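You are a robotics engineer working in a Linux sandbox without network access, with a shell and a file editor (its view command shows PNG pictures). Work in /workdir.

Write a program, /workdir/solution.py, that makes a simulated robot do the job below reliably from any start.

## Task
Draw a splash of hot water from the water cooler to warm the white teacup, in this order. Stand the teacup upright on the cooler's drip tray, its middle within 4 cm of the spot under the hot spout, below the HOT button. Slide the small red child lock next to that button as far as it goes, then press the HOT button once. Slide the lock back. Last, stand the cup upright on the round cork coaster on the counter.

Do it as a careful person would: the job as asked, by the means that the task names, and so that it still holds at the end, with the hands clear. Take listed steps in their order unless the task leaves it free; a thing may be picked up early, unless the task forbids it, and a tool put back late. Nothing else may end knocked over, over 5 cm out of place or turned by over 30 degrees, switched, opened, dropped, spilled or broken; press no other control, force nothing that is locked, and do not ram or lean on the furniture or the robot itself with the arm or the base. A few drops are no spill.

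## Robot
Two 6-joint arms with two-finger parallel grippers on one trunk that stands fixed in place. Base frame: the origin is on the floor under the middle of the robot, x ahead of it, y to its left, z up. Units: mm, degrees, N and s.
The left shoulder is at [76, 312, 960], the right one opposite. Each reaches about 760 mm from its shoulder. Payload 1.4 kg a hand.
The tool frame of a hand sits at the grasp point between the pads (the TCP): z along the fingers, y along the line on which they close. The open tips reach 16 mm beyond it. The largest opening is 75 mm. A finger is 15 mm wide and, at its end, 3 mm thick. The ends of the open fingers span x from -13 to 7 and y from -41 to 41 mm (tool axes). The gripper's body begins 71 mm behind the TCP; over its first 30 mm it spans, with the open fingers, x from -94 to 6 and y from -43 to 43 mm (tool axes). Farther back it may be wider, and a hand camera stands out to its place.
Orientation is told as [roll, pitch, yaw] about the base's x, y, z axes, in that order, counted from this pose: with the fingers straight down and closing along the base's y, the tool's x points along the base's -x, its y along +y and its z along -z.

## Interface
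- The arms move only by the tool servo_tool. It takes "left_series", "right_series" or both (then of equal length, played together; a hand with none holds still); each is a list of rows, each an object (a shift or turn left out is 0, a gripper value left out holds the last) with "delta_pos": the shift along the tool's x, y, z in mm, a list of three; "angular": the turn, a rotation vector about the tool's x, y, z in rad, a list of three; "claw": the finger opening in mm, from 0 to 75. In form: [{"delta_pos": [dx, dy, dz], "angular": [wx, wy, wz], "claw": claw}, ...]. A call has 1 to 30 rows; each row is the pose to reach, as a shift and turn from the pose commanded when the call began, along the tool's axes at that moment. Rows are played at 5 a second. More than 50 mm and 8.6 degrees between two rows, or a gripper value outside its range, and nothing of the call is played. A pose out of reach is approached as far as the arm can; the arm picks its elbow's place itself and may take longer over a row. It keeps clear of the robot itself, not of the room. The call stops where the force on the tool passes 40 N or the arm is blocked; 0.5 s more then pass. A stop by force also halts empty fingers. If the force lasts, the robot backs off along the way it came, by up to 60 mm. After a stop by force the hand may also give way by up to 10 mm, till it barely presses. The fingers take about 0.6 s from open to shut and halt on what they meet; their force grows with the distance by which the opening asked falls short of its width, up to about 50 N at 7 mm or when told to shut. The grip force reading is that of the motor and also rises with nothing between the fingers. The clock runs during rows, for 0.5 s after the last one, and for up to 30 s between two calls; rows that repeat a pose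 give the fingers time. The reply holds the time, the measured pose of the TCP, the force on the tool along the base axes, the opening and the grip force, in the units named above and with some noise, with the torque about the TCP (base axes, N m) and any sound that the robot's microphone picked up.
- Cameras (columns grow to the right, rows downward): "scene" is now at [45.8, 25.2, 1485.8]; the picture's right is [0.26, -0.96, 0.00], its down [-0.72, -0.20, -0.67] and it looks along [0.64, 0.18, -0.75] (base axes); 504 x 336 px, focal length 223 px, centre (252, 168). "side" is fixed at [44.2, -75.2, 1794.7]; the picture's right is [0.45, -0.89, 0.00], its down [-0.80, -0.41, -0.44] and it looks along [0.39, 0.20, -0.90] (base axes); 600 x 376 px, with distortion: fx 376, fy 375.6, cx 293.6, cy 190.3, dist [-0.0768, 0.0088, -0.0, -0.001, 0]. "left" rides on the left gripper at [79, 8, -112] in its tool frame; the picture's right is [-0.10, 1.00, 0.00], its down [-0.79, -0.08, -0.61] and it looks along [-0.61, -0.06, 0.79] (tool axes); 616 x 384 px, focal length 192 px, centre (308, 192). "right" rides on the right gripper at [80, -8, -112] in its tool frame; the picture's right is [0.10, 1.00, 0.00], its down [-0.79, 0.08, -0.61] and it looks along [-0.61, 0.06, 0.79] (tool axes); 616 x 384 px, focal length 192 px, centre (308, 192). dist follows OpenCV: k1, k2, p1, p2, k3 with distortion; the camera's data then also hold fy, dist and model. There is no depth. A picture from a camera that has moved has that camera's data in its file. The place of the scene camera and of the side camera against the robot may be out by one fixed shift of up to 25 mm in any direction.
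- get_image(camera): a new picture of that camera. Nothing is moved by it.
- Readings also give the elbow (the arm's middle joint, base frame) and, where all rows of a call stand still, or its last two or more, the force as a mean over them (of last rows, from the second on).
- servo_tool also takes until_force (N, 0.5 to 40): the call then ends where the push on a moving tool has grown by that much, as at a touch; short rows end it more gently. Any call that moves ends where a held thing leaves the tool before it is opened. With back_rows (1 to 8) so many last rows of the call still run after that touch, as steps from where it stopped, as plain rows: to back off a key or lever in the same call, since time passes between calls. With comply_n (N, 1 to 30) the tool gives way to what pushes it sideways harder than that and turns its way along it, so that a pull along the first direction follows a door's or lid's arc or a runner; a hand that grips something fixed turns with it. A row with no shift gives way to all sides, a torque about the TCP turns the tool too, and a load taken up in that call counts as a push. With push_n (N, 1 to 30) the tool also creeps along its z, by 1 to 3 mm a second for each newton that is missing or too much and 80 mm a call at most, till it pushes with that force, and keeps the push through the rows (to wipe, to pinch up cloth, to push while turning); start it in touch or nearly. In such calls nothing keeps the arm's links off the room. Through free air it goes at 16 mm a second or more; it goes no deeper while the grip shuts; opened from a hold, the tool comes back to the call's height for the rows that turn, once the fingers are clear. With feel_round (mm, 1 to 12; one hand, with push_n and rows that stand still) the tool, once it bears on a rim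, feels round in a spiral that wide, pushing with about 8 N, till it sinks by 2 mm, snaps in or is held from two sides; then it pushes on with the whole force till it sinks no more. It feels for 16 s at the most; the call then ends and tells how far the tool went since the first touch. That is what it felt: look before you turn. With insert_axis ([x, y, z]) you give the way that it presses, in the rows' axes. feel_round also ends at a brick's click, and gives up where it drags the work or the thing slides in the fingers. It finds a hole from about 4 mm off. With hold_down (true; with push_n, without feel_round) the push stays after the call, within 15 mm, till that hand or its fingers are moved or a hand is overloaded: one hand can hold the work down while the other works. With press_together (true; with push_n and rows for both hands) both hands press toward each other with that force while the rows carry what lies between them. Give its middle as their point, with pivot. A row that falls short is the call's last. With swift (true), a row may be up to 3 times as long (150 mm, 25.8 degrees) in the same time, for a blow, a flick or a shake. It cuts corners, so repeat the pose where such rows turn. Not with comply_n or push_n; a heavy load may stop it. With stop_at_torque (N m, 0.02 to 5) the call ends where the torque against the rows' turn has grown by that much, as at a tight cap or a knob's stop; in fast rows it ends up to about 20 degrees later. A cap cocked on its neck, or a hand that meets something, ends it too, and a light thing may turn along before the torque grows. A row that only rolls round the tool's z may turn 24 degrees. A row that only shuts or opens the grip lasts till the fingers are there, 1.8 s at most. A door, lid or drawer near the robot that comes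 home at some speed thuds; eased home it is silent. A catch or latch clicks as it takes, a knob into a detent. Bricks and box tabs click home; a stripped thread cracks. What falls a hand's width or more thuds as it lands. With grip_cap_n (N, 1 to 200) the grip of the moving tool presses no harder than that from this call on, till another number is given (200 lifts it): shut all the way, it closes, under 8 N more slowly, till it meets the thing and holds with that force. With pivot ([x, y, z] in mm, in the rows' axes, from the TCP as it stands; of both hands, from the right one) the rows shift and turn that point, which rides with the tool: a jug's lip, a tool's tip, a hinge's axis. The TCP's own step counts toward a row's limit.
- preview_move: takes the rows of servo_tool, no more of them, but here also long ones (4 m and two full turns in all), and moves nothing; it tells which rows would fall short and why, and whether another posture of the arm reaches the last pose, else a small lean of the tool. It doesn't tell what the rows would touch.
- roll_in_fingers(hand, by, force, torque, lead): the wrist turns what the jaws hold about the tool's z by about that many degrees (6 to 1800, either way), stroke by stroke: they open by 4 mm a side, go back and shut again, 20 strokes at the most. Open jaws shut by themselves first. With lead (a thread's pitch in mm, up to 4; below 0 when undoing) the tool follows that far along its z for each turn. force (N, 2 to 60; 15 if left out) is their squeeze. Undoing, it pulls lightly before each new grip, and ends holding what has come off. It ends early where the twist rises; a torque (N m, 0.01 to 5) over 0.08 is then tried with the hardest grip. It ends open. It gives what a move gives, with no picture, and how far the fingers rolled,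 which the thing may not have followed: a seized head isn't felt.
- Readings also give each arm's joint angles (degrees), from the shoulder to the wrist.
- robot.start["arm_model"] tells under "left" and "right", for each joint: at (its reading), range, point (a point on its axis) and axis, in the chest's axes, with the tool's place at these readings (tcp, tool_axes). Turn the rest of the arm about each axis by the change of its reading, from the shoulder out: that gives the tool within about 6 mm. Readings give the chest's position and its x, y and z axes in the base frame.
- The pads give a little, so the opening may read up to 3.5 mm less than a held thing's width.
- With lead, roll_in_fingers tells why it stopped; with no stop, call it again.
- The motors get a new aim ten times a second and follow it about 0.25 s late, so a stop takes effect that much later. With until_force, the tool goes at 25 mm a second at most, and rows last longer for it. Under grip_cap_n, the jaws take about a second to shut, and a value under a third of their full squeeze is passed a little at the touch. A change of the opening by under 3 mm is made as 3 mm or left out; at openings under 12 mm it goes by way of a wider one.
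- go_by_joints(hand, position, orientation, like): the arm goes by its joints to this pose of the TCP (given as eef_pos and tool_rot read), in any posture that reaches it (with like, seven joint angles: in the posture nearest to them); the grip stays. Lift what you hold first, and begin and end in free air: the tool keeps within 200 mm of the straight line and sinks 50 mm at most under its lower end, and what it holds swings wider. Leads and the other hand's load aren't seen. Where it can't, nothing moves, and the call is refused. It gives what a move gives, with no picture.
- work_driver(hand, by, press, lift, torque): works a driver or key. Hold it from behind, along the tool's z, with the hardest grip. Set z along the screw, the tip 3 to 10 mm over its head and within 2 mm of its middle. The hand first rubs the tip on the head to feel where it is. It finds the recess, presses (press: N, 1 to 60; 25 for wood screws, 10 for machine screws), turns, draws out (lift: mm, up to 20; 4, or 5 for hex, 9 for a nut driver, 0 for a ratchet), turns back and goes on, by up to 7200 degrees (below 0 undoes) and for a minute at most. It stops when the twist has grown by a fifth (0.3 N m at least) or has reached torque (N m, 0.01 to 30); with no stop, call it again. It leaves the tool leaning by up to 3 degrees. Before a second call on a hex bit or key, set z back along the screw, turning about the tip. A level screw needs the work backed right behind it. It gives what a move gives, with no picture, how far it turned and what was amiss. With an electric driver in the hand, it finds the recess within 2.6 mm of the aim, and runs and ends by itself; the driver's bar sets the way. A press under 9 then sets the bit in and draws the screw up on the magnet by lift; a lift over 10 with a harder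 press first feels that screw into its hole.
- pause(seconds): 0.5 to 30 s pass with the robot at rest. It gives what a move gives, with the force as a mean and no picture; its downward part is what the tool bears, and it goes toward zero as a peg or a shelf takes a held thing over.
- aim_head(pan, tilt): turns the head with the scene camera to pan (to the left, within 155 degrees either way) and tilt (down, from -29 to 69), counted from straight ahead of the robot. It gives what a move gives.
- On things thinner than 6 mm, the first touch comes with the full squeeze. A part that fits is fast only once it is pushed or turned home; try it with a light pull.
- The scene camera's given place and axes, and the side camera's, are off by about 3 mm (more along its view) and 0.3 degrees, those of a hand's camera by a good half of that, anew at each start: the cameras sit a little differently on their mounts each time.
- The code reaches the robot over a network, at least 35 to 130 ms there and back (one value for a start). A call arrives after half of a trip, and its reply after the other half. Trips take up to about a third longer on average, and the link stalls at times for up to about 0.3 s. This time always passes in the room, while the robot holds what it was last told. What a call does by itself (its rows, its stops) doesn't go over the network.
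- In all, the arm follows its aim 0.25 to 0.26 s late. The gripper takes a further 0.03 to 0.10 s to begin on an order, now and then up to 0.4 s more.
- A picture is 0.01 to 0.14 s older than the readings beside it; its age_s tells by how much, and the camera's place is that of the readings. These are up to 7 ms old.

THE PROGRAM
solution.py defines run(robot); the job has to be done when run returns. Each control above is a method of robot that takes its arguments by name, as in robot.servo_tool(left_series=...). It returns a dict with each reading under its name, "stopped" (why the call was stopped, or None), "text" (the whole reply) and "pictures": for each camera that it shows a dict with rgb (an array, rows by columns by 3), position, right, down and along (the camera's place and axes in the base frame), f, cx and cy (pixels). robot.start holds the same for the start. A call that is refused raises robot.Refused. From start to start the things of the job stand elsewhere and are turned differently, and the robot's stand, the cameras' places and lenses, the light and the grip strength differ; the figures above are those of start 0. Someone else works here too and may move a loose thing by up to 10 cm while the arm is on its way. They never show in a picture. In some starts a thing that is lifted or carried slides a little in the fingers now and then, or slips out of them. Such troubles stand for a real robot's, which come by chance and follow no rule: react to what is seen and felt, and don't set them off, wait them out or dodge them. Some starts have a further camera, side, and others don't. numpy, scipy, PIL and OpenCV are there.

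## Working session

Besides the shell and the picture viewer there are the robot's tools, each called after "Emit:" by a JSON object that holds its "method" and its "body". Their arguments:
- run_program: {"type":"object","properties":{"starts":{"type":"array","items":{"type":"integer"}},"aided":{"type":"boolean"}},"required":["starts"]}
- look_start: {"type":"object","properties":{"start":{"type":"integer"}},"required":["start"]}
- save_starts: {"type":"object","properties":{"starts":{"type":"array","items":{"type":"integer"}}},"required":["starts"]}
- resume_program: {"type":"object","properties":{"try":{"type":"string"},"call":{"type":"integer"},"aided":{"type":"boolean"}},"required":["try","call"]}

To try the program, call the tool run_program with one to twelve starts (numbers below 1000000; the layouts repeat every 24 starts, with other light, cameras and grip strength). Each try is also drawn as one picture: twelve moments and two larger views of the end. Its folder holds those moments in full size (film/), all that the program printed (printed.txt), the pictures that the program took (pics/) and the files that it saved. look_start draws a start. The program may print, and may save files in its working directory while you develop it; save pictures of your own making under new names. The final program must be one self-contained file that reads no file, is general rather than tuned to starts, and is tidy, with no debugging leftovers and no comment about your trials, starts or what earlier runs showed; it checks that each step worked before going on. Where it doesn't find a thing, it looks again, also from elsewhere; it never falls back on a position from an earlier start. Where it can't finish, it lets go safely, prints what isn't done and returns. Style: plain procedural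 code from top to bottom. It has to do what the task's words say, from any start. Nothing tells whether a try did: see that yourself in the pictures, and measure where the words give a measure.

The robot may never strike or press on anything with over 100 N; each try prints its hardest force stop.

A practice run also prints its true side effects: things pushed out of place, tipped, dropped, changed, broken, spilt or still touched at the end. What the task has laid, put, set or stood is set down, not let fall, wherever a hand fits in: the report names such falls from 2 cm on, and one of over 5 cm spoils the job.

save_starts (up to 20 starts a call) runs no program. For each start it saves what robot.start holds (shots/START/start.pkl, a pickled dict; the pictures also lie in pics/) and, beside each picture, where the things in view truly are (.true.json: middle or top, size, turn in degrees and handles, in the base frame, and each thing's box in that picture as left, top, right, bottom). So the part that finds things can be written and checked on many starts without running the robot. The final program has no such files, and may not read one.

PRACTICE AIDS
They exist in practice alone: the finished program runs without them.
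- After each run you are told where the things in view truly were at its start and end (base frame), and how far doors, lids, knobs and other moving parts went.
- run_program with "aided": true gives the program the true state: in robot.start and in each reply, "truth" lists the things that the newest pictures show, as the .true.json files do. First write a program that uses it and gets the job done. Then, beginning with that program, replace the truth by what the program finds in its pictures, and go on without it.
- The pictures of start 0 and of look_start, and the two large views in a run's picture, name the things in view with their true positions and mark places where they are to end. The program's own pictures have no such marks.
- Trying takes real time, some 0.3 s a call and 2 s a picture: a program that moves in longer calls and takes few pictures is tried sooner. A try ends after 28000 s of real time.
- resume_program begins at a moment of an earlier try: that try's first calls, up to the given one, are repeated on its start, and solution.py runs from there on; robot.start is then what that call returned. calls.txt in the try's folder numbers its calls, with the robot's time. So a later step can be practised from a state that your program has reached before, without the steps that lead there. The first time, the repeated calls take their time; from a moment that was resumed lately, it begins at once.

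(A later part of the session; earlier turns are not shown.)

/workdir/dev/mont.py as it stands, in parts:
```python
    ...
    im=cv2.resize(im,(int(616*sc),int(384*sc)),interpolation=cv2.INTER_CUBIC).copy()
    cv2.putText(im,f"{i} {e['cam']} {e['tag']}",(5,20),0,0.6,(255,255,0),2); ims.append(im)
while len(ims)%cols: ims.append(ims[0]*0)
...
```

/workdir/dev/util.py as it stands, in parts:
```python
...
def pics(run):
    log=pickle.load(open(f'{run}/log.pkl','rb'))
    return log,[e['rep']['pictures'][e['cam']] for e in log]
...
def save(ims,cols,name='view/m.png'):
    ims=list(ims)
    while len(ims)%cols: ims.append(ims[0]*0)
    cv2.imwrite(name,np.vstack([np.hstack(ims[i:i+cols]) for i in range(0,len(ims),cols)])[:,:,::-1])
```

Emit:
{"method": "run_program", "body": {"starts": [1], "aided": true}}

```text
start 1: the program ran to its end; ended at 90 s after 82 calls; force stops 0; side effects: none; picture: runs/010_start1/film.png
truly, at the start (base frame, mm): teacup middle [379.0, 300.0, 941.0], turned 178.0 degrees; tray under the hot spout top [585.0, -180.0, 600.0], turned -90.0 degrees; water cooler child lock middle [512.0, -115.0, 900.0], slid to -0.0 (shut 0.0, open 22.0); water cooler hot button middle [516.0, -180.0, 900.0], slid to -0.0 (shut 0.0, open 3.0); cork coaster middle [469.0, 456.0, 913.0], turned 37.0 degrees; water cooler cold button middle [516.0, -300.0, 900.0], slid to -0.0 (shut 0.0, open 3.0); dishwasher start button middle [316.0, 731.0, 815.0], slid to -0.0 (shut 0.0, open 3.0); water bill envelope middle [510.0, 666.0, 911.0], turned 20.0 degrees; end cabinet drawer middle [518.0, 429.0, 776.0], slid to 0.0 (shut 0.0, open 420.0); power bill envelope middle [540.0, 686.0, 914.0], turned -10.0 degrees; dishwasher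 cancel button middle [316.0, 801.0, 815.0], slid to -0.0 (shut 0.0, open 3.0); empty five-gallon jug middle [690.0, -250.0, 1242.0], turned 0.0 degrees
truly, at the end (base frame, mm): teacup middle [585.0, -179.0, 631.0], turned -175.0 degrees; tray under the hot spout top [585.0, -180.0, 600.0], turned -90.0 degrees; water cooler child lock middle [512.0, -115.0, 900.0], slid to -0.0 (shut 0.0, open 22.0); water cooler hot button middle [516.0, -180.0, 900.0], slid to -0.0 (shut 0.0, open 3.0); cork coaster middle [469.0, 456.0, 913.0], turned 37.0 degrees; water cooler cold button middle [516.0, -300.0, 900.0], slid to -0.0 (shut 0.0, open 3.0); empty five-gallon jug middle [690.0, -250.0, 1242.0], turned 0.0 degrees; water bill envelope middle [510.0, 666.0, 911.0], turned 20.0 degrees; end cabinet drawer middle [518.0, 429.0, 776.0], slid to 0.0 (shut 0.0, open 420.0); dishwasher start button middle [316.0, 731.0, 815.0], slid to -0.0 (shut 0.0, open 3.0); power bill envelope middle [540.0, 686.0, 914.0], turned -10.0 degrees; dishwasher cancel button middle [316.0, 801.0, 815.0], slid to -0.0 (shut 0.0, open 3.0)
truly, parts that move: water cooler child lock slides from 0 (shut) to 22 (open) mm: -0 at the start, -0 to -0 on the way, -0 at the end; water cooler hot button slides from 0 (shut) to 3 (open) mm: -0 at the start, -0 to -0 on the way, -0 at the end; water cooler cold button slides from 0 (shut) to 3 (open) mm: -0 at the start, -0 to -0 on the way, -0 at the end; dishwasher start button slides from 0 (shut) to 3 (open) mm: -0 at the start, -0 to -0 on the way, -0 at the end; end cabinet drawer slides from 0 (shut) to 420 (open) mm: 0 at the start, 0 to 0 on the way, 0 at the end; dishwasher cancel button slides from 0 (shut) to 3 (open) mm: -0 at the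 start, -0 to -0 on the way, -0 at the end; water cooler door turns from 0 (shut) to 100 (open) degrees: 0 at the start, 0 to 0 on the way, 0 at the end
.3  0.3  0.1] F [-1.6, -1.3, 0.1] None q [65.5, 66.9, 0.0, 17.7, 45.4, 105.1, 12.3]
move right [364. 284. 985.] -> [363.1 281.2 960.8] aerr [-0.4  0.3  0. ] F [-1.3, -1.4, 1.3] None q [65.5, 67.6, 0.0, 16.2, 46.4, 105.1, 12.3]
lifted [363.1, 281.2, 960.8] F [-1.3, -1.4, 1.3] M [-0.02, -0.04, -0.05] 16.3 51.7 None
lifted [ 377.   300.4 1018.4   14.8  -11.1] 0.39 truth (array([400.5, 317.8, 972. ]), -131.0, 0)
move right [330  40 975] -> [326.4  36.4 963.1] aerr [-2.4  1.9  0.5] F [1.1, 4.5, 1.0] None q [56.5, 4.4, 0.0, 114.8, 13.7, 106.2, 13.5]
(array([ 502.8, -172.7,  715. ]), -170.0, 2)
over [518.3, -184.9, 658.3] F [-1.3, -1.0, -2.0] M [0.06, 0.01, 0.05] 15.2 51.9 None
over [ 569.4 -178.6  682.6    2.2   -2.4] 0.67 truth (array([ 574.8, -177.7,  679. ]), -170.0, 1)
lower [519.1, -185.8, 654.5] F [-1.5, -0.1, 1.7] M [0.01, 0.02, -0.04] 15.2 51.7 None
lower [518.4, -185.9, 649.8] F [-1.6, -0.4, 0.6] M [0.01, 0.06, -0.04] 15.2 51.7 None
lower [522.9, -185.5, 649.4] F [-1.4, 0.2, 3.4] M [-0.02, 0.13, -0.04] 11.0 52.3 None
lower [525.4, -184.8, 648.5] F [-2.7, 0.9, 2.4] M [-0.01, 0.04, -0.04] 11.0 51.8 None
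lower [528.0, -184.2, 647.3] F [-2.5, 0.8, 3.1] M [0.01, 0.05, -0.03] 11.0 52.0 None
lower [530.3, -183.2, 646.3] F [-2.1, 0.0, 3.9] M [0.0, -0.02, 0.0] 11.0 51.6 None
lower [533.1, -182.2, 645.0] F [-1.9, 1.0, 4.1] M [-0.01, -0.07, 0.02] 11.0 52.0 None
lower [535.9, -181.7, 644.0] F [-2.3, 0.3, 4.2] M [0.02, -0.06, -0.01] 11.0 52.0 None
claw right 45 44.8 0.2 [-1.8, 0.8, 2.5] None
move right [ 468. -185.  683.] -> [ 461.7 -190.7  672.1] aerr [-0.7  1.6  0.2] F [2.6, 1.8, -5.6] None q [18.5, 55.1, 0.0, 132.8, -57.3, 100.5, 8.2]
released [ 588.4 -173.6  667.9    3.3   -2. ] 0.8 truth (array([ 598. , -177.9,  662. ]), -175.0, 0)
in [483.7, -109.9, 902.2] F [-3.1, -1.1, 1.1] M [0.01, -0.03, -0.03] 35.7 0.1 None
in [488.5, -108.6, 902.8] F [-2.4, -1.1, 1.2] M [0.03, -0.01, 0.0] 35.7 0.0 None
in [492.7, -109.1, 902.4] F [-2.0, -1.2, 0.3] M [0.09, -0.06, -0.04] 35.7 0.1 None
in [495.8, -110.5, 903.5] F [-3.8, -0.7, 0.4] M [0.06, -0.08, -0.03] 35.7 0.1 None
in [500.7, -110.2, 904.2] F [-4.5, -1.4, 2.0] M [0.11, -0.11, 0.01] 35.7 0.0 None
in [501.1, -110.3, 904.0] F [-10.6, -4.0, 3.0] M [0.17, -0.16, 0.14] 35.7 0.1 None
in [501.5, -110.1, 903.9] F [-15.5, -4.2, 6.7] M [0.21, -0.21, 0.24] 35.3 0.1 None
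in [501.8, -110.0, 903.9] F [-19.8, -5.3, 7.4] M [0.25, -0.23, 0.27] 35.3 0.1 None
in [501.9, -110.0, 903.7] F [-25.1, -5.8, 9.8] M [0.3, -0.31, 0.33] 35.3 0.0 None
```

```bash
cd /workdir; head -32 runs/010_start1/printed.txt | cut -c1-170; python3 - <<'E'
import sys; sys.path.insert(0,'dev')
from util import *
log,P=pics('runs/010_start1')
ims=[]
for e,p in zip(log,P):
    im=p['rgb'][::-1,::-1][90:,130:510].copy(); cv2.putText(im,f"{e['cam']} {e['tag']}",(5,20),0,0.6,(255,255,0),2); ims.append(im)
save(ims,4)
E
```

```text
hover [391.9 302.1 978.8  -2.7  -1.8] 0.88 truth (array([392. , 299.5, 972. ]), 178.0, 0)
down [415.3, 335.1, 971.6] F [0.6, 0.5, 0.9] M [0.03, 0.03, 0.03] 39.9 0.1 None
claw left 0 4.6 51.9 [0.3, -0.4, 2.2] None
shut [394.7 301.2 978.2  -2.2   0.4] 0.69 truth (array([395. , 296.1, 973. ]), -175.0, 2)
lifted [415.5, 335.5, 998.0] F [-5.3, -1.3, -4.2] M [0.03, -0.13, -0.07] 4.6 51.9 None
lifted [ 395.9  302.4 1003.9   -0.7   -0. ] 0.68 truth (array([395.9, 300.4, 999. ]), -174.0, 3)
over [375.6, 319.8, 990.7] F [3.7, 0.8, 0.4] M [0.01, 0.07, -0.03] 4.6 52.2 None
lower [375.4, 320.1, 987.3] F [1.4, 0.5, 0.1] M [0.0, 0.05, 0.02] 4.6 52.1 None
lower [375.0, 319.9, 982.5] F [2.4, 1.0, -0.3] M [0.0, 0.08, 0.04] 4.6 52.1 None
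lower [375.8, 320.0, 979.6] F [2.3, 0.9, -0.4] M [0.0, 0.04, -0.01] 4.6 52.1 None
lower [375.7, 319.9, 977.3] F [3.4, 1.7, 1.9] M [-0.06, 0.12, -0.04] 4.6 51.9 None
lower [376.5, 319.6, 977.1] F [1.9, 0.8, 5.1] M [-0.07, 0.13, -0.03] 4.6 51.5 None
lower [376.3, 319.3, 976.7] F [0.2, 2.1, 4.7] M [-0.11, 0.14, -0.05] 4.6 52.0 None
lower [376.8, 319.7, 975.9] F [0.3, 1.3, 6.0] M [-0.15, 0.17, -0.07] 4.6 52.4 None
lower [377.7, 319.2, 975.4] F [0.2, 1.0, 8.5] M [-0.22, 0.2, -0.11] 4.6 52.3 None
set [384.4 280.6 981.1  -2.2  -2.3] 0.66 truth (array([382. , 281.4, 973. ]), -134.0, 3)
claw left 40 39.5 0.1 [0.7, 1.2, 2.6] None
released [384.8 281.4 981.5  -3.1  -3.6] 0.77 truth (array([381. , 282.4, 972. ]), -134.0, 0)
hover [373.4 287.5 983.2   2.9   1.1] 0.59 truth (array([381. , 282.4, 972. ]), -134.0, 0)
near [407.6 326.8 982.2   2.3   3.1] 0.47 truth (array([381. , 282.4, 972. ]), -134.0, 0)
down [362.9, 282.4, 960.1] F [-3.8, -5.9, -1.2] M [0.08, -0.04, -0.02] 44.8 0.6 None
claw right 0 16.3 52.0 [0.2, 4.5, 1.0] None
shut [438.4 351.5 985.8   1.    4.2] 0.42 truth (array([402.5, 321.8, 972. ]), -131.0, 0)
move right [364. 284. 985.] -> [363.2 281.6 960.6] aerr [-0.3  0.3  0.1] F [-1.6, -1.3, 0.1] None q [65.5, 66.9, 0.0, 17.7, 45.4, 105.1, 12.3]
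move right [364. 284. 985.] -> [363.1 281.2 960.8] aerr [-0.4  0.3  0. ] F [-1.3, -1.4, 1.3] None q [65.5, 67.6, 0.0, 16.2, 46.4, 105.1, 12.3]
lifted [363.1, 281.2, 960.8] F [-1.3, -1.4, 1.3] M [-0.02, -0.04, -0.05] 16.3 51.7 None
lifted [ 377.   300.4 1018.4   14.8  -11.1] 0.39 truth (array([400.5, 317.8, 972. ]), -131.0, 0)
move right [330  40 975] -> [326.4  36.4 963.1] aerr [-2.4  1.9  0.5] F [1.1, 4.5, 1.0] None q [56.5, 4.4, 0.0, 114.8, 13.7, 106.2, 13.5]
(array([ 502.8, -172.7,  715. ]), -170.0, 2)
over [518.3, -184.9, 658.3] F [-1.3, -1.0, -2.0] M [0.06, 0.01, 0.05] 15.2 51.9 None
over [ 569.4 -178.6  682.6    2.2   -2.4] 0.67 truth (array([ 574.8, -177.7,  679. ]), -170.0, 1)
lower [519.1, -185.8, 654.5] F [-1.5, -0.1, 1.7] M [0.01, 0.02, -0.04] 15.2 51.7 None
```

View /workdir/view/m.png

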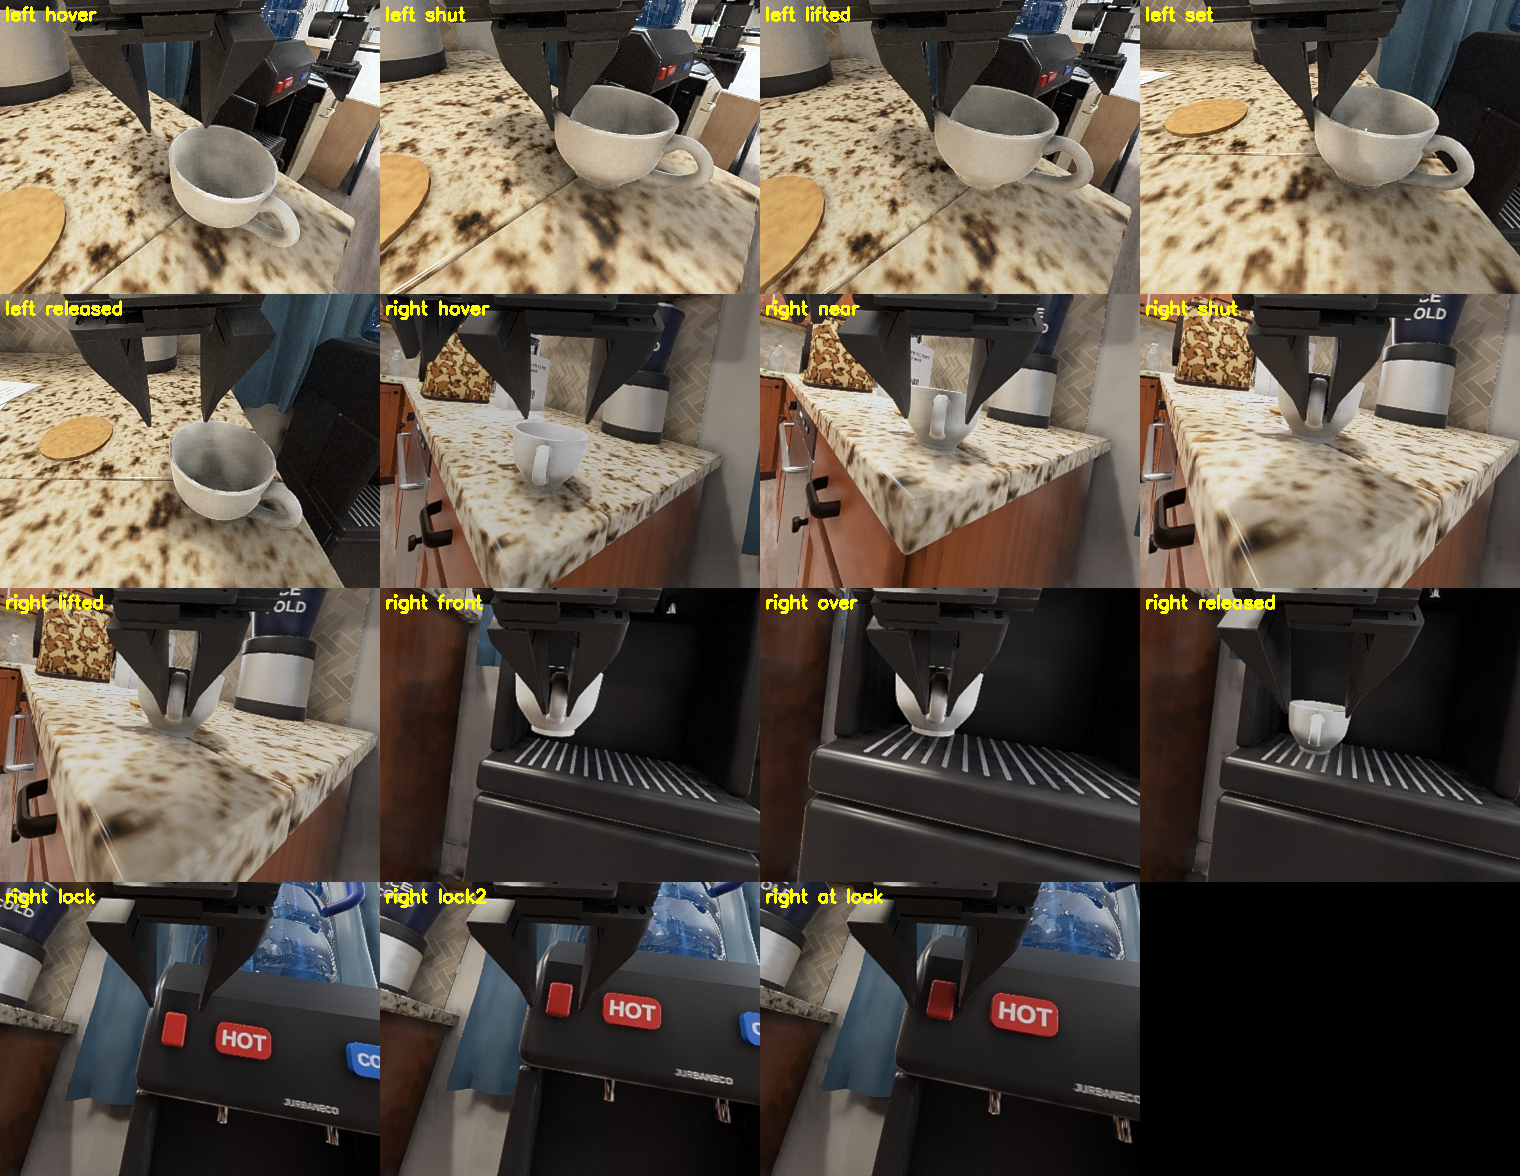

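```bash
cd /workdir; ls; ls dev runs; cat dev/base.py
```

```text
dev
pics
runs
shots
solution.py
start0
summ.py
view
dev:
Q.pkl
V.pkl
ba.py
ba2.py
base.py
cupfit.py
data.py
e1.py
e2.py
e3.py
e4.py
e5.py
grille.py
mont.py
sc_err.py
side.py
util.py

runs:
002_start1
004_start20
005_start1
006_start1
007_start24
007_start26
007_start27
007_start28
007_start30
007_start35
007_start40
007_start44
008_start1
009_start1
010_start1
import pickle
import numpy as np
import cv2
from scipy.spatial.transform import Rotation as Rot

DOWN = np.diag([-1.0, 1.0, -1.0])
UP = np.array([0, 0, 1.0])
def rot_of(rpy): return Rot.from_euler('xyz', rpy, degrees=True).as_matrix() @ DOWN
def rpy_of(R): return Rot.from_matrix(R @ DOWN).as_euler('xyz', degrees=True)
def aim(yaw, tilt, roll=0):
    return Rot.from_euler('ZXY', [yaw, roll, -tilt], degrees=True).as_matrix() @ DOWN

class Bot:
    def __init__(s, robot):
        s.r = robot; s.last = dict(robot.start); s.log = []
    def upd(s, rep):
        s.last.update(rep); return rep
    def pose(s, h):
        return np.array(s.last[h + '_eef_pos'], float), rot_of(s.last[h + '_tool_rot'])
    def move(s, h, p, R=None, step=30, astep=6, claw=None, hold=0, **kw):
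        p0, R0 = s.pose(h)
        R = R0 if R is None else R
        d = R0.T @ (np.array(p, float) - p0); w = Rot.from_matrix(R0.T @ R).as_rotvec()
        n = int(min(30 - hold, max(1, np.ceil(np.linalg.norm(d) / step), np.ceil(np.degrees(np.linalg.norm(w)) / astep))))
        rows = [dict(delta_pos=(d * k / n).tolist(), angular=(w * k / n).tolist()) for k in list(range(1, n + 1)) + [n] * hold]
        if claw is not None: rows[0]['claw'] = claw
        rep = s.upd(s.r.servo_tool(**{h + '_series': rows}, **kw))
        p1, R1 = s.pose(h)
        if rep['stopped'] or np.linalg.norm(p1-p)>12: print('move', h, np.round(p), '->', p1, 'aerr', np.round(np.degrees(Rot.from_matrix(R1 @ R.T).as_rotvec()), 1), 'F', rep[h + '_contact_force'], rep['stopped'], 'q', rep[h + '_joint angles'])
        return rep
    def claw(s, h, w, n=4, **kw):
        rep = s.upd(s.r.servo_tool(**{h + '_series': [dict(claw=w)] * n}, **kw))
        print('claw', h, w, rep[h + '_opening'], rep[h + '_grip_force'], rep[h + '_contact_force'], rep['stopped'])
        return rep
    def pic(s, cam, tag=''):
        rep = s.upd(s.r.get_image(camera=cam))
        s.log.append(dict(tag=tag, cam=cam, rep=rep, last={k: v for k, v in s.last.items() if k not in ('pictures', 'text')}))
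        pickle.dump(s.log, open('log.pkl', 'wb'))
        return rep['pictures'][cam]

def arm_joints(hand, p, R):
    base = np.array([60, 300 if hand == 'left' else -300, 960.])
    W = np.array(p, float) + R @ [-43.6, 0, -166.5] - base
    az = np.arctan2(W[1], W[0]); u = np.array([np.cos(az), np.sin(az), 0]); n = np.cross(UP, u)
    x, z = R[:, 0], R[:, 2]
    phi = np.arctan2(z @ u, z[2]) % (2 * np.pi)
    w = np.sin(phi) * u + np.cos(phi) * UP
    j4 = W - 74 * w; r, h = j4 @ u - 20, j4[2]
    d = np.hypot(r, h); c = (d * d - 264 ** 2 - 252.3 ** 2) / (2 * 264 * 252.3)
    if c > 1: return None
    bend = np.arccos(max(c, -1))
    q2 = np.arctan2(r, h) - np.arctan2(252.3 * np.sin(bend), 264 + 252.3 * np.cos(bend))
    q3 = bend + np.radians(13.76)
    a5 = np.cross(n, w)
    q6 = np.arctan2(x @ np.cross(z, a5), x @ a5)
    s = 1 if hand == 'right' else -1
    return np.degrees([s * az, q2, q3, phi - q2 - q3, np.pi / 2 - s * np.arcsin(z @ n), s * q6])
```

```bash
cd /workdir; cat dev/cupfit.py; cat dev/util.py; cat dev/data.py; cat dev/grille.py; cat dev/ba.py
```

```text
import sys; sys.path.insert(0,'dev')
import numpy as np, cv2
from scipy.ndimage import map_coordinates
from scipy.optimize import least_squares
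from scipy.spatial.transform import Rotation
UP=np.array([0,0,1.])
CUP_R, CUP_H = 43.0, 62.0
CUP_PROFILE = [(0, 42.5), (1, 43), (6, 42.6), (12, 42), (19, 41), (26, 39.7), (32, 38), (37, 36.2), (42, 33.6), (47, 30.2), (52, 25.8), (62, 20)]
HANDLE = [(44, 11), (50, 8), (57, 8), (63, 13), (66, 21), (64, 30), (58, 38), (50, 44), (42, 47)]

def unit(v):
    return v / np.linalg.norm(v, axis=-1, keepdims=True)
def heading(degrees):
    a = np.radians(degrees)
    return np.stack([np.cos(a), np.sin(a), 0 * a], -1)
def view_axes(pic):
    return np.column_stack([pic['right'], pic['down'], pic['along']])
def project(pic, points):
    c = (points - pic['position']) @ view_axes(pic)
    return c[..., :2] / np.maximum(c[..., 2:], 1.0) * pic['f'] + [pic['cx'], pic['cy']]
def sample(image, uv):
    rows, cols = uv[..., 1], uv[..., 0]
    return np.stack([map_coordinates(image[..., k], [rows, cols], order=1, cval=np.nan) for k in range(image.shape[2])], -1)
def colour_cues(pic):
    r, g, b = cv2.split(cv2.GaussianBlur(pic['rgb'].astype(np.float32), (0, 0), 0.7))
    total = r + g + b + 30
    return np.dstack([np.log(total) / 0.35, (r + g - 2 * b) / total / 0.05, (r - g) / total / 0.04])

def cup_candidates(pic, cues, places, count=4):
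    """places: rim centres"""
    middle = places - 22 * UP
    sight = unit(middle - pic['position'])
    across = unit(np.cross(sight, UP))
    spokes = heading(np.arange(0, 360, 22.5)) @ np.stack([across, np.cross(sight, across), sight], 1)
    def ring(radius):
        return sample(cues, project(pic, middle[:, None] + radius * spokes))
    inner = np.concatenate([ring(15)[:, ::2], ring(33)], 1)
    own = np.median(inner, axis=1, keepdims=True)
    unlike = lambda v, blind: np.nan_to_num(np.minimum(np.linalg.norm(v - own, axis=2), 2.0), nan=blind).mean(1)
    outer = ring(54)
    score = unlike(outer, 1.0) - unlike(inner, 2.0)
    typical = np.nanmedian(outer.reshape(-1, 3), axis=0)
    white = (own[:, 0, 0] > typical[0] - 1.2) & (own[:, 0, 1] < typical[1] + 0.5)
    score[~white] = 0
    found = []
    for _ in range(count):
        k = np.argmax(score)
        if score[k] < 0.3: break
        found.append((places[k], score[k]))
        score[sight @ sight[k] > np.cos(40 / np.linalg.norm(middle[k] - pic['position']))] = 0
    return found

def cup_points():
    spokes = heading(np.arange(0, 360, 3.0))
    return np.vstack([r * spokes - d * UP for d, r in CUP_PROFILE])

def fit_cup(pic, cues, rim, lean=np.zeros(2), lean_sd=4.0, dbg=None):
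    body = cup_points()
    normals = heading(np.arange(0, 360, 5.0))[:, :2]
    def placed(x, points):
        return project(pic, Rotation.from_rotvec([x[3], x[4], 0], degrees=True).apply(points) + x[:3])
    x = np.r_[rim, lean]
    px = pic['f'] / np.linalg.norm(rim - pic['position'])
    for reach in (12, 8, 5, 3, 3):
        reach = max(reach * px, 2.5)
        uv = placed(x, body)
        hull = cv2.convexHull(uv.astype(np.float32), returnPoints=False)[:, 0]
        # spread points evenly along the outline
        a, b = hull, np.roll(hull, -1)
        length = np.linalg.norm(uv[b] - uv[a], axis=1)
        at = np.interp(np.linspace(0, length.sum(), 90, endpoint=False), np.r_[0, np.cumsum(length)], np.arange(len(a) + 1))
        k, t = at.astype(int), (at % 1)[:, None]
        points = body[a[k]] * (1 - t) + body[b[k]] * t
        edge = placed(x, points)
        along = unit(np.roll(edge, -1, 0) - np.roll(edge, 1, 0))
        normal = np.column_stack([along[:, 1], -along[:, 0]])
        normal *= np.sign(np.sum(normal * (edge - edge.mean(0))))
        steps = np.linspace(-2 * reach, 2 * reach, 49)
        strip = sample(cues, edge[:, None] + steps[:, None] * normal[:, None])
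        own = strip[:, 2:12].mean(1, keepdims=True)
        unlike = np.linalg.norm(strip - own, axis=2)
        level = np.clip(np.median(unlike[:, 34:], axis=1, keepdims=True), 0.8, 6)
        total = np.cumsum(np.minimum(unlike / level, 1), axis=1)
        step = total[:, 16:] - 2 * total[:, 8:-8] + total[:, :-16]
        step = np.nan_to_num(step) / 8
        best = step.argmax(1)
        weight = np.clip(step.max(1) - 0.25, 0, 0.4) / 0.4 * np.where(points[:, 2] < -45, 0.5, 1)
        seen = edge + normal * (steps[8:-8][best] + (steps[1] - steps[0]) / 2)[:, None]
        # near rim
        toward = np.degrees(np.arctan2(*(pic['position'] - x[:3])[1::-1]))
        lip = 41.5 * heading(toward + np.linspace(-50, 50, 25))
        l0 = placed(x, lip); ln = unit(placed(x, lip - 2 * UP) - l0)
        tl = unit(np.gradient(l0, axis=0)); ln = np.column_stack([tl[:, 1], -tl[:, 0]])
        w = max(2.5 * px, 1.5)
        st = np.linspace(-reach, reach, 25)
        bright = lambda o: sample(cues[..., :1], l0[:, None] + (st + o)[:, None] * ln[:, None])[..., 0]
        ridge = np.nan_to_num(bright(0) - np.maximum(bright(-w), bright(w)))
        lseen = l0 + ln * st[ridge.argmax(1)][:, None]
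        lw = np.clip(ridge.max(1) / 0.15, 0, 1)
        P = np.vstack([points, lip]); S = np.vstack([seen, lseen]); N = np.vstack([normal, ln]); W = np.r_[weight, lw]
        def misses(x):
            return np.sum((placed(x, P) - S) * N, axis=1)
        scale = max(reach / 5, 0.6)
        x = least_squares(lambda x: np.r_[W * misses(x) / scale, (x[3:] - lean) / lean_sd * 2, (x[2] - rim[2]) / 30], x, loss='cauchy').x
    good = np.mean(((np.abs(misses(x)) < max(1.5 * px, 1.0)) & (W > 0.3))[:90])
    if dbg is not None: dbg.update(seen=S[W > 0.3], edge=placed(x, P), pts=P, miss=misses(x) / px, W=W)
    return x, good

if __name__ == '__main__':
    from data import *
    import time
    np.set_printoptions(precision=1,suppress=True,linewidth=150)
    ims=[];M=[]
    its=list(hand_items())+list(scene_items())
    for n,p,T,e in its:
        t0=time.time()
        rim,yaw=rim_of(T)
        cues=colour_cues(p)
        g=np.arange(-150,151,7.)
        places=np.stack(np.meshgrid(g+np.random.randn()*20,g+np.random.randn()*20,[-15,0,15] if p['f']==192.5 and p['cx']==308 else [0]),-1).reshape(-1,3)+rim
        res=[]
        for c,sc in cup_candidates(p,cues,places):
            dbg={};x,good=fit_cup(p,cues,c,dbg=dbg,lean_sd=4 if p['cx']==308 else 0.1);res.append((good,sc,x,dbg))
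        if not res: print(n,'NONE');continue
        good,sc,x,dbg=max(res,key=lambda r:r[0])
        print(n,x[:3]-rim,x[3:],[(round(float(r[0]),2),round(float(r[1]),2)) for r in res],round(time.time()-t0,1))
        if p['cx']==308:
            M.append(dbg)
            c=dbg['edge'].mean(0);s=300/np.ptp(dbg['edge'][:,0])*0.8
            A=np.array([[-s,0,190+s*c[0]],[0,-s,160+s*c[1]]]);im=cv2.warpAffine(p['rgb'],A,(380,320),flags=cv2.INTER_CUBIC)
            dots(im,dbg['seen']@A[:,:2].T+A[:,2],(255,0,0),1);dots(im,dbg['edge']@A[:,:2].T+A[:,2],(0,160,0),1);ims.append(im)
    save(ims,4)
    P=np.vstack([m['pts'][:90] for m in M]);ms=np.concatenate([m['miss'][:90] for m in M]);W=np.concatenate([m['W'][:90] for m in M])
    for lo,hi in((-1,2),(2,10),(10,20),(20,30),(30,40),(40,50),(50,58),(58,63)):
        k=(-P[:,2]>=lo)&(-P[:,2]<hi)&(W>0.3);print(lo,hi,k.sum(),np.median(ms[k]).round(2),np.median(np.abs(ms[k])).round(2))
import pickle,numpy as np,cv2
from scipy.spatial.transform import Rotation as Rot
def camR(p): return np.column_stack([p['right'],p['down'],p['along']])
def proj(p,X):
    c=(np.atleast_2d(X)-p['position'])@camR(p)
    return c[:,:2]/c[:,2:]*p['f']+[p['cx'],p['cy']]
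def ray(p,uv):
    uv=np.atleast_2d(uv).astype(float)
    d=np.column_stack([(uv-[p['cx'],p['cy']])/p['f'],np.ones(len(uv))])@camR(p).T
    return d/np.linalg.norm(d,axis=1)[:,None]
def pics(run):
    log=pickle.load(open(f'{run}/log.pkl','rb'))
    return log,[e['rep']['pictures'][e['cam']] for e in log]
def level_view(p,target,f=900,size=(700,500),up=(0,0,1)):
    a=np.array(target,float)-p['position'];a/=np.linalg.norm(a)
    r=np.cross(a,up);r/=np.linalg.norm(r);d=np.cross(a,r)
    q=dict(position=p['position'],right=r,down=d,along=a,f=f,cx=size[0]/2,cy=size[1]/2)
    K=lambda c:np.array([[c['f'],0,c['cx']],[0,c['f'],c['cy']],[0,0,1]])
    H=K(q)@camR(q).T@camR(p)@np.linalg.inv(K(p))
    q['rgb']=cv2.warpPerspective(p['rgb'],H,size,flags=cv2.INTER_CUBIC)
    return q
def circle(c,r,n=60):
    t=np.linspace(0,2*np.pi,n,endpoint=False)
    return np.array(c)+r*np.column_stack([np.cos(t),np.sin(t),0*t])
def dots(im,uv,col=(255,0,0),r=1):
    for u in uv:
        if np.all(np.abs(u)<1e4): cv2.circle(im,(int(round(u[0])),int(round(u[1]))),r,col,-1)
def save(ims,cols,name='view/m.png'):
    ims=list(ims)
    while len(ims)%cols: ims.append(ims[0]*0)
    cv2.imwrite(name,np.vstack([np.hstack(ims[i:i+cols]) for i in range(0,len(ims),cols)])[:,:,::-1])
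import sys,json,glob,os; sys.path.insert(0,'/workdir/dev')
from util import *
def rim_of(T):
    c=T['teacup'];a=np.radians(c['yaw'])
    return np.array(c['centre'])+[-13*np.cos(a),-13*np.sin(a),31],c['yaw']
def hand_items(tags=('far','hover','scene'),pat='runs/007_*'):
    for run in sorted(glob.glob(pat)):
        log,P=pics(run)
        for e,p in zip(log,P):
            if e['tag'] in tags:
                T={t['name']:t for t in e['rep']['truth']}
                yield run[-2:]+e['tag'],p,T,e
def scene_items():
    for s in sorted(map(int,os.listdir('shots'))):
        d=pickle.load(open(f'shots/{s}/start.pkl','rb'))
        T={x['name']:x for x in json.load(open(f'shots/{s}/pics/000_scene.true.json'))['things']}
        yield str(s),d['pictures']['scene'],T,d
import sys; sys.path.insert(0,'dev')
from data import *
from base import rot_of
from scipy.optimize import least_squares
np.set_printoptions(precision=1,suppress=True,linewidth=150)
G=np.array([[17,-60+113,-300],[132,-60+113,-300],[132,-60-113,-300],[17,-60-113,-300]],float)
def corners(p,W,margin=70):
    gr=cv2.GaussianBlur(p['rgb'].min(2),(0,0),0.6)
    uv=proj(p,W); pitch=np.linalg.norm(uv[0]-uv[3])/13
    k=int(pitch)|1
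    th=cv2.morphologyEx(gr,cv2.MORPH_TOPHAT,np.ones((1,k),np.uint8))
    roi=np.zeros(gr.shape,np.uint8); cv2.fillConvexPoly(roi,uv.astype(np.int32),1); roi=cv2.dilate(roi,np.ones((51,51),np.uint8))
    lvl=np.percentile(th[roi>0],97)
    m=((th>0.35*lvl)&(roi>0)).astype(np.uint8)
    m=cv2.morphologyEx(m,cv2.MORPH_CLOSE,np.ones((1,k+2),np.uint8))
    m=cv2.morphologyEx(m,cv2.MORPH_OPEN,np.ones((5,5),np.uint8))
    cs,_=cv2.findContours(m,cv2.RETR_EXTERNAL,cv2.CHAIN_APPROX_NONE)
    c=max(cs,key=cv2.contourArea)
    q=cv2.approxPolyN(cv2.convexHull(c).astype(np.float32),4).reshape(4,2)
    d=q-q.mean(0);e=uv-uv.mean(0)
    return q[np.argmin(np.linalg.norm(e[:,None]-d[None],axis=2),1)],m
if __name__=='__main__':
  ims=[]
  for n,p,T,e in hand_items(('front','tray')):
    hot=np.array(T['water cooler hot button']['handles'][0]);ax=T['water cooler hot button']['axis'];C=Rot.from_euler('z',np.arctan2(ax[1],ax[0])).as_matrix()
    W=hot+G@C.T;tcp=np.array(e['last']['right_eef_pos'])
    q,m=corners(p,W)
    def cam(x):
        E=Rot.from_rotvec(C@np.radians(x[:3])).as_matrix();c=dict(p);c['position']=tcp+C@x[3:]+E@(p['position']-tcp)
        for k in('right','down','along'):c[k]=E@p[k]
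        return c
    hp=None
    if 'front' in n:
        from ba import blobs
        f=p['rgb'].astype(float);r,g,b=f[...,0],f[...,1],f[...,2]
        B=blobs((r>1.9*g)&(r>1.7*b)&(r>90)&(b>0.7*g),150);hp=min(B,key=lambda c:np.linalg.norm(c[0]-proj(p,hot)[0])-c[1]/20)[0]
    s=least_squares(lambda x:np.r_[(proj(cam(x),W)-q).ravel(),x[:3]/6,x[3:]/15,[] if hp is None else 2*(proj(cam(x),hot)[0]-hp)],np.zeros(6))
    print(n,s.x,np.abs(s.fun[:8]).max().round(1))
    im=p['rgb'].copy();dots(im,q,(0,255,0),2);ims.append(im[::-1,::-1][180:,150:550])
  save(ims,4)
import sys; sys.path.insert(0,'dev')
from util import *
from scipy.optimize import least_squares
np.set_printoptions(precision=1,suppress=True,linewidth=150)
def blobs(mask,amin=20):
    cs,_=cv2.findContours(mask.astype(np.uint8),cv2.RETR_EXTERNAL,cv2.CHAIN_APPROX_NONE)
    out=[]
    for c in cs:
        h=cv2.convexHull(c);m=cv2.moments(h)
        if m['m00']>=amin: out.append((np.array([m['m10'],m['m01']])/m['m00'],m['m00'],h[:,0]))
    return out
def feats(p):
    f=p['rgb'].astype(float);r,g,b=f[...,0],f[...,1],f[...,2]
    red=(r>1.9*g)&(r>1.7*b)&(r>90)&(b>0.75*g); blue=(b>1.8*r)&(b>1.2*g)&(b>100)
    F={}
    for n,m,X in(('hot',red,[513,-180,900]),('lock',red,[507,-115,900]),('cold',blue,[513,-300,900])):
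        u=proj(p,X)[0];B=blobs(m)
        if B:
            c=min(B,key=lambda c:np.linalg.norm(c[0]-u))
            if np.linalg.norm(c[0]-u)<25: F[n]=c[0]
    gr=f.min(2).astype(np.uint8); th=cv2.morphologyEx(gr,cv2.MORPH_TOPHAT,np.ones((1,7),np.uint8))
    roi=np.zeros(gr.shape,np.uint8); cv2.fillConvexPoly(roi,proj(p,[[500,-100,600],[700,-100,600],[700,-380,600],[500,-380,600]]).astype(np.int32),1)
    n,lab,st,ce=cv2.connectedComponentsWithStats(((th>45)&(roi>0)).astype(np.uint8))
    bars=[]
    for k in range(1,n):
        if st[k,3]>=15:
            ys,xs=np.nonzero(lab==k);P=np.column_stack([xs,ys]).astype(float);c=P.mean(0);v=np.linalg.svd(P-c)[2][0];v*=np.sign(v[1]);t=(P-c)@v
            bars.append((c+v*t.min(),c+v*t.max()))
    bars.sort(key=lambda b:(b[0]+b[1])[0])
    return F,bars
if __name__=='__main__':
  V=[];ims=[]
  for run,idx in(('runs/005_start1',[1,2,3,6,7]),('runs/006_start1',[0,1,6,7,8,9])):
    log,P=pics(run)
    for i in idx:
        F,b=feats(P[i]);print(run,i,F,len(b));V.append((P[i],F,b))
        im=P[i]['rgb'].copy()
        dots(im,list(F.values()),(0,255,0),2);dots(im,[x for y in b for x in y],(255,0,0),1);ims.append(im[::-1,::-1][60:,150:550])
  save(ims,4)
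  pickle.dump(V,open('dev/V.pkl','wb'))
```

```bash
cd /workdir; cat dev/e5.py; cat dev/e4.py; cat dev/mont.py; nproc; free -g
```

```text
def run(robot):
    b = Bot(robot)
    np.set_printoptions(precision=1, suppress=True)
    def truth():
        c = [t for t in b.last['truth'] if t['name'] == 'teacup'][0]; a = np.radians(c['yaw'])
        return np.array(c['centre']) + [-13 * np.cos(a), -13 * np.sin(a), 31], c['yaw'], c['tilt']
    def go(h, p, R=None, tag=None, cam=None, **kw):
        b.move(h, p, R, **kw); b.move(h, p, R)
        if tag is not None: return b.pic(cam or h, tag)
    def show(h, what):
        print(what, b.last[h + '_eef_pos'], 'F', b.last[h + '_contact_force'], 'M', b.last[h + '_moment'], b.last[h + '_opening'], b.last[h + '_grip_force'], b.last['stopped'])
    def see(h, guess, tag):
        p = b.pic(h, tag); cues = colour_cues(p)
        x, good = max((fit_cup(p, cues, guess + d) for d in ([0, 0, 0], [0, 0, 8], [0, 0, -8])), key=lambda r: r[1])
        print(tag, x, round(good, 2), 'truth', truth()); return x[:3]
    rim, yaw, _ = truth()
    # rim pinch with the left hand
    psi = -30; H = Rot.from_euler('z', psi, degrees=True).as_matrix(); s = 1
    R = aim(psi, 28, -7 * s)
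    go('left', rim + H @ [0, 40 * s, 45], R, claw=40); rim = see('left', rim, 'hover')
    go('left', rim + H @ [2, 40 * s, -8], R, step=12); show('left', 'down')
    b.claw('left', 0); see('left', rim, 'shut')
    p0 = b.pose('left')[0]
    go('left', p0 + [0, 0, 25], R, step=8); show('left', 'lifted'); see('left', rim + [0, 0, 25], 'lifted')
    psi = 10; H = Rot.from_euler('z', psi, degrees=True).as_matrix(); R = aim(psi, 28, -7 * s)
    rim = np.array([380, 280, rim[2]]); q = rim + H @ [2, 40 * s, -8]
    go('left', q + [0, 0, 20], R); show('left', 'over')
    for k in range(8):
        b.upd(robot.servo_tool(left_series=[dict(delta_pos=(b.pose('left')[1].T @ [0, 0, -4.]).tolist())] * 3)); show('left', 'lower')
    see('left', rim, 'set')
    b.claw('left', 40); go('left', q + [0, 0, 50], R, step=12); see('left', rim, 'released')
    go('left', [260, 440, 1050], aim(30, 25))
    # handle grasp with the right hand
    rim, yaw, _ = truth(); psi = yaw + 180; H = Rot.from_euler('z', psi, degrees=True).as_matrix(); R = aim(psi, 52)
    go('right', [350, -200, 1030], aim(15, 45), claw=45)
    go('right', rim + H @ [-85, 0, 45], R); rim = see('right', rim, 'hover')
    go('right', rim + H @ [-75, 0, -12], R, step=12); rim = see('right', rim, 'near')
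    go('right', rim + H @ [-62, 0, -24], R, step=12); show('right', 'down')
    b.claw('right', 0); see('right', rim, 'shut')
    p0 = b.pose('right')[0]
    go('right', p0 + [0, 0, 25], R, step=8); show('right', 'lifted'); see('right', rim + [0, 0, 25], 'lifted')
    go('right', [330, 40, 975], aim(35, 52)); go('right', [420, -180, 850], aim(8, 52)); go('right', [440, -180, 690], aim(5, 52), 'front'); print(truth())
    H = Rot.from_euler('z', 5, degrees=True).as_matrix(); R = aim(5, 52)
    rim = np.array([580, -180, 662.]); q = rim + H @ [-62, 0, -24]
    go('right', q + [0, 0, 20], R); show('right', 'over'); see('right', rim + [0, 0, 20], 'over')
    for k in range(8):
        b.upd(robot.servo_tool(right_series=[dict(delta_pos=(b.pose('right')[1].T @ [0, 0, -4.]).tolist())] * 3)); show('right', 'lower')
    b.claw('right', 45); go('right', q + [-50, 0, 45], R, step=12); see('right', rim, 'released')
    go('right', [430, -180, 800], aim(5, 55))
    lock = np.array([508, -115 + 2, 900.]); R = aim(0, 72)
    go('right', lock + [-45, 0, 25], R, 'lock', claw=36)
    go('right', lock + [-30, 0, 0], R, 'lock2')
    for k in range(9):
        b.upd(robot.servo_tool(right_series=[dict(delta_pos=(R.T @ [4., 0, 0]).tolist())] * 3)); show('right', 'in')
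    b.pic('right', 'at lock')
def run(robot):
    b = Bot(robot)
    def go(h, p, R, tag=None, cam=None):
        b.move(h, p, R); b.move(h, p, R)
        if tag is not None: b.pic(cam or h, tag)
    go('right', [380, -200, 850], aim(10, 40))
    go('right', [470, -200, 800], aim(14, 62))
    go('left', [270, 350, 1060], aim(0, 30))
    go('left', [290, 130, 1060], aim(-60, 50))
    go('left', [300, 0, 1010], aim(-72, 60), 'grip')
    go('right', [480, -221, 690], aim(8, 62))
    go('right', [550, -221, 672], aim(8, 62))
    go('left', [340, -20, 880], aim(-60, 60), 'grip')
import sys,pickle,numpy as np,cv2
run=sys.argv[1]; idx=[int(a) for a in sys.argv[2].split(',')] if len(sys.argv)>2 and sys.argv[2]!='all' else None
cols=int(sys.argv[3]) if len(sys.argv)>3 else 3
sc=float(sys.argv[4]) if len(sys.argv)>4 else 1
log=pickle.load(open(f'{run}/log.pkl','rb'))
ims=[]
for i,e in enumerate(log):
    if idx and i not in idx: continue
    im=e['rep']['pictures'][e['cam']]['rgb']
    if e['cam'] in('left','right'): im=im[::-1,::-1]
    im=cv2.resize(im,(int(616*sc),int(384*sc)),interpolation=cv2.INTER_CUBIC).copy()
    cv2.putText(im,f"{i} {e['cam']} {e['tag']}",(5,20),0,0.6,(255,255,0),2); ims.append(im)
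while len(ims)%cols: ims.append(ims[0]*0)
cv2.imwrite('view/m.png',np.vstack([np.hstack(ims[i:i+cols]) for i in range(0,len(ims),cols)])[:,:,::-1])
2
               total        used        free      shared  buff/cache   available
Mem:               3           0           3           0           0           3
Swap:              0           0           0
```

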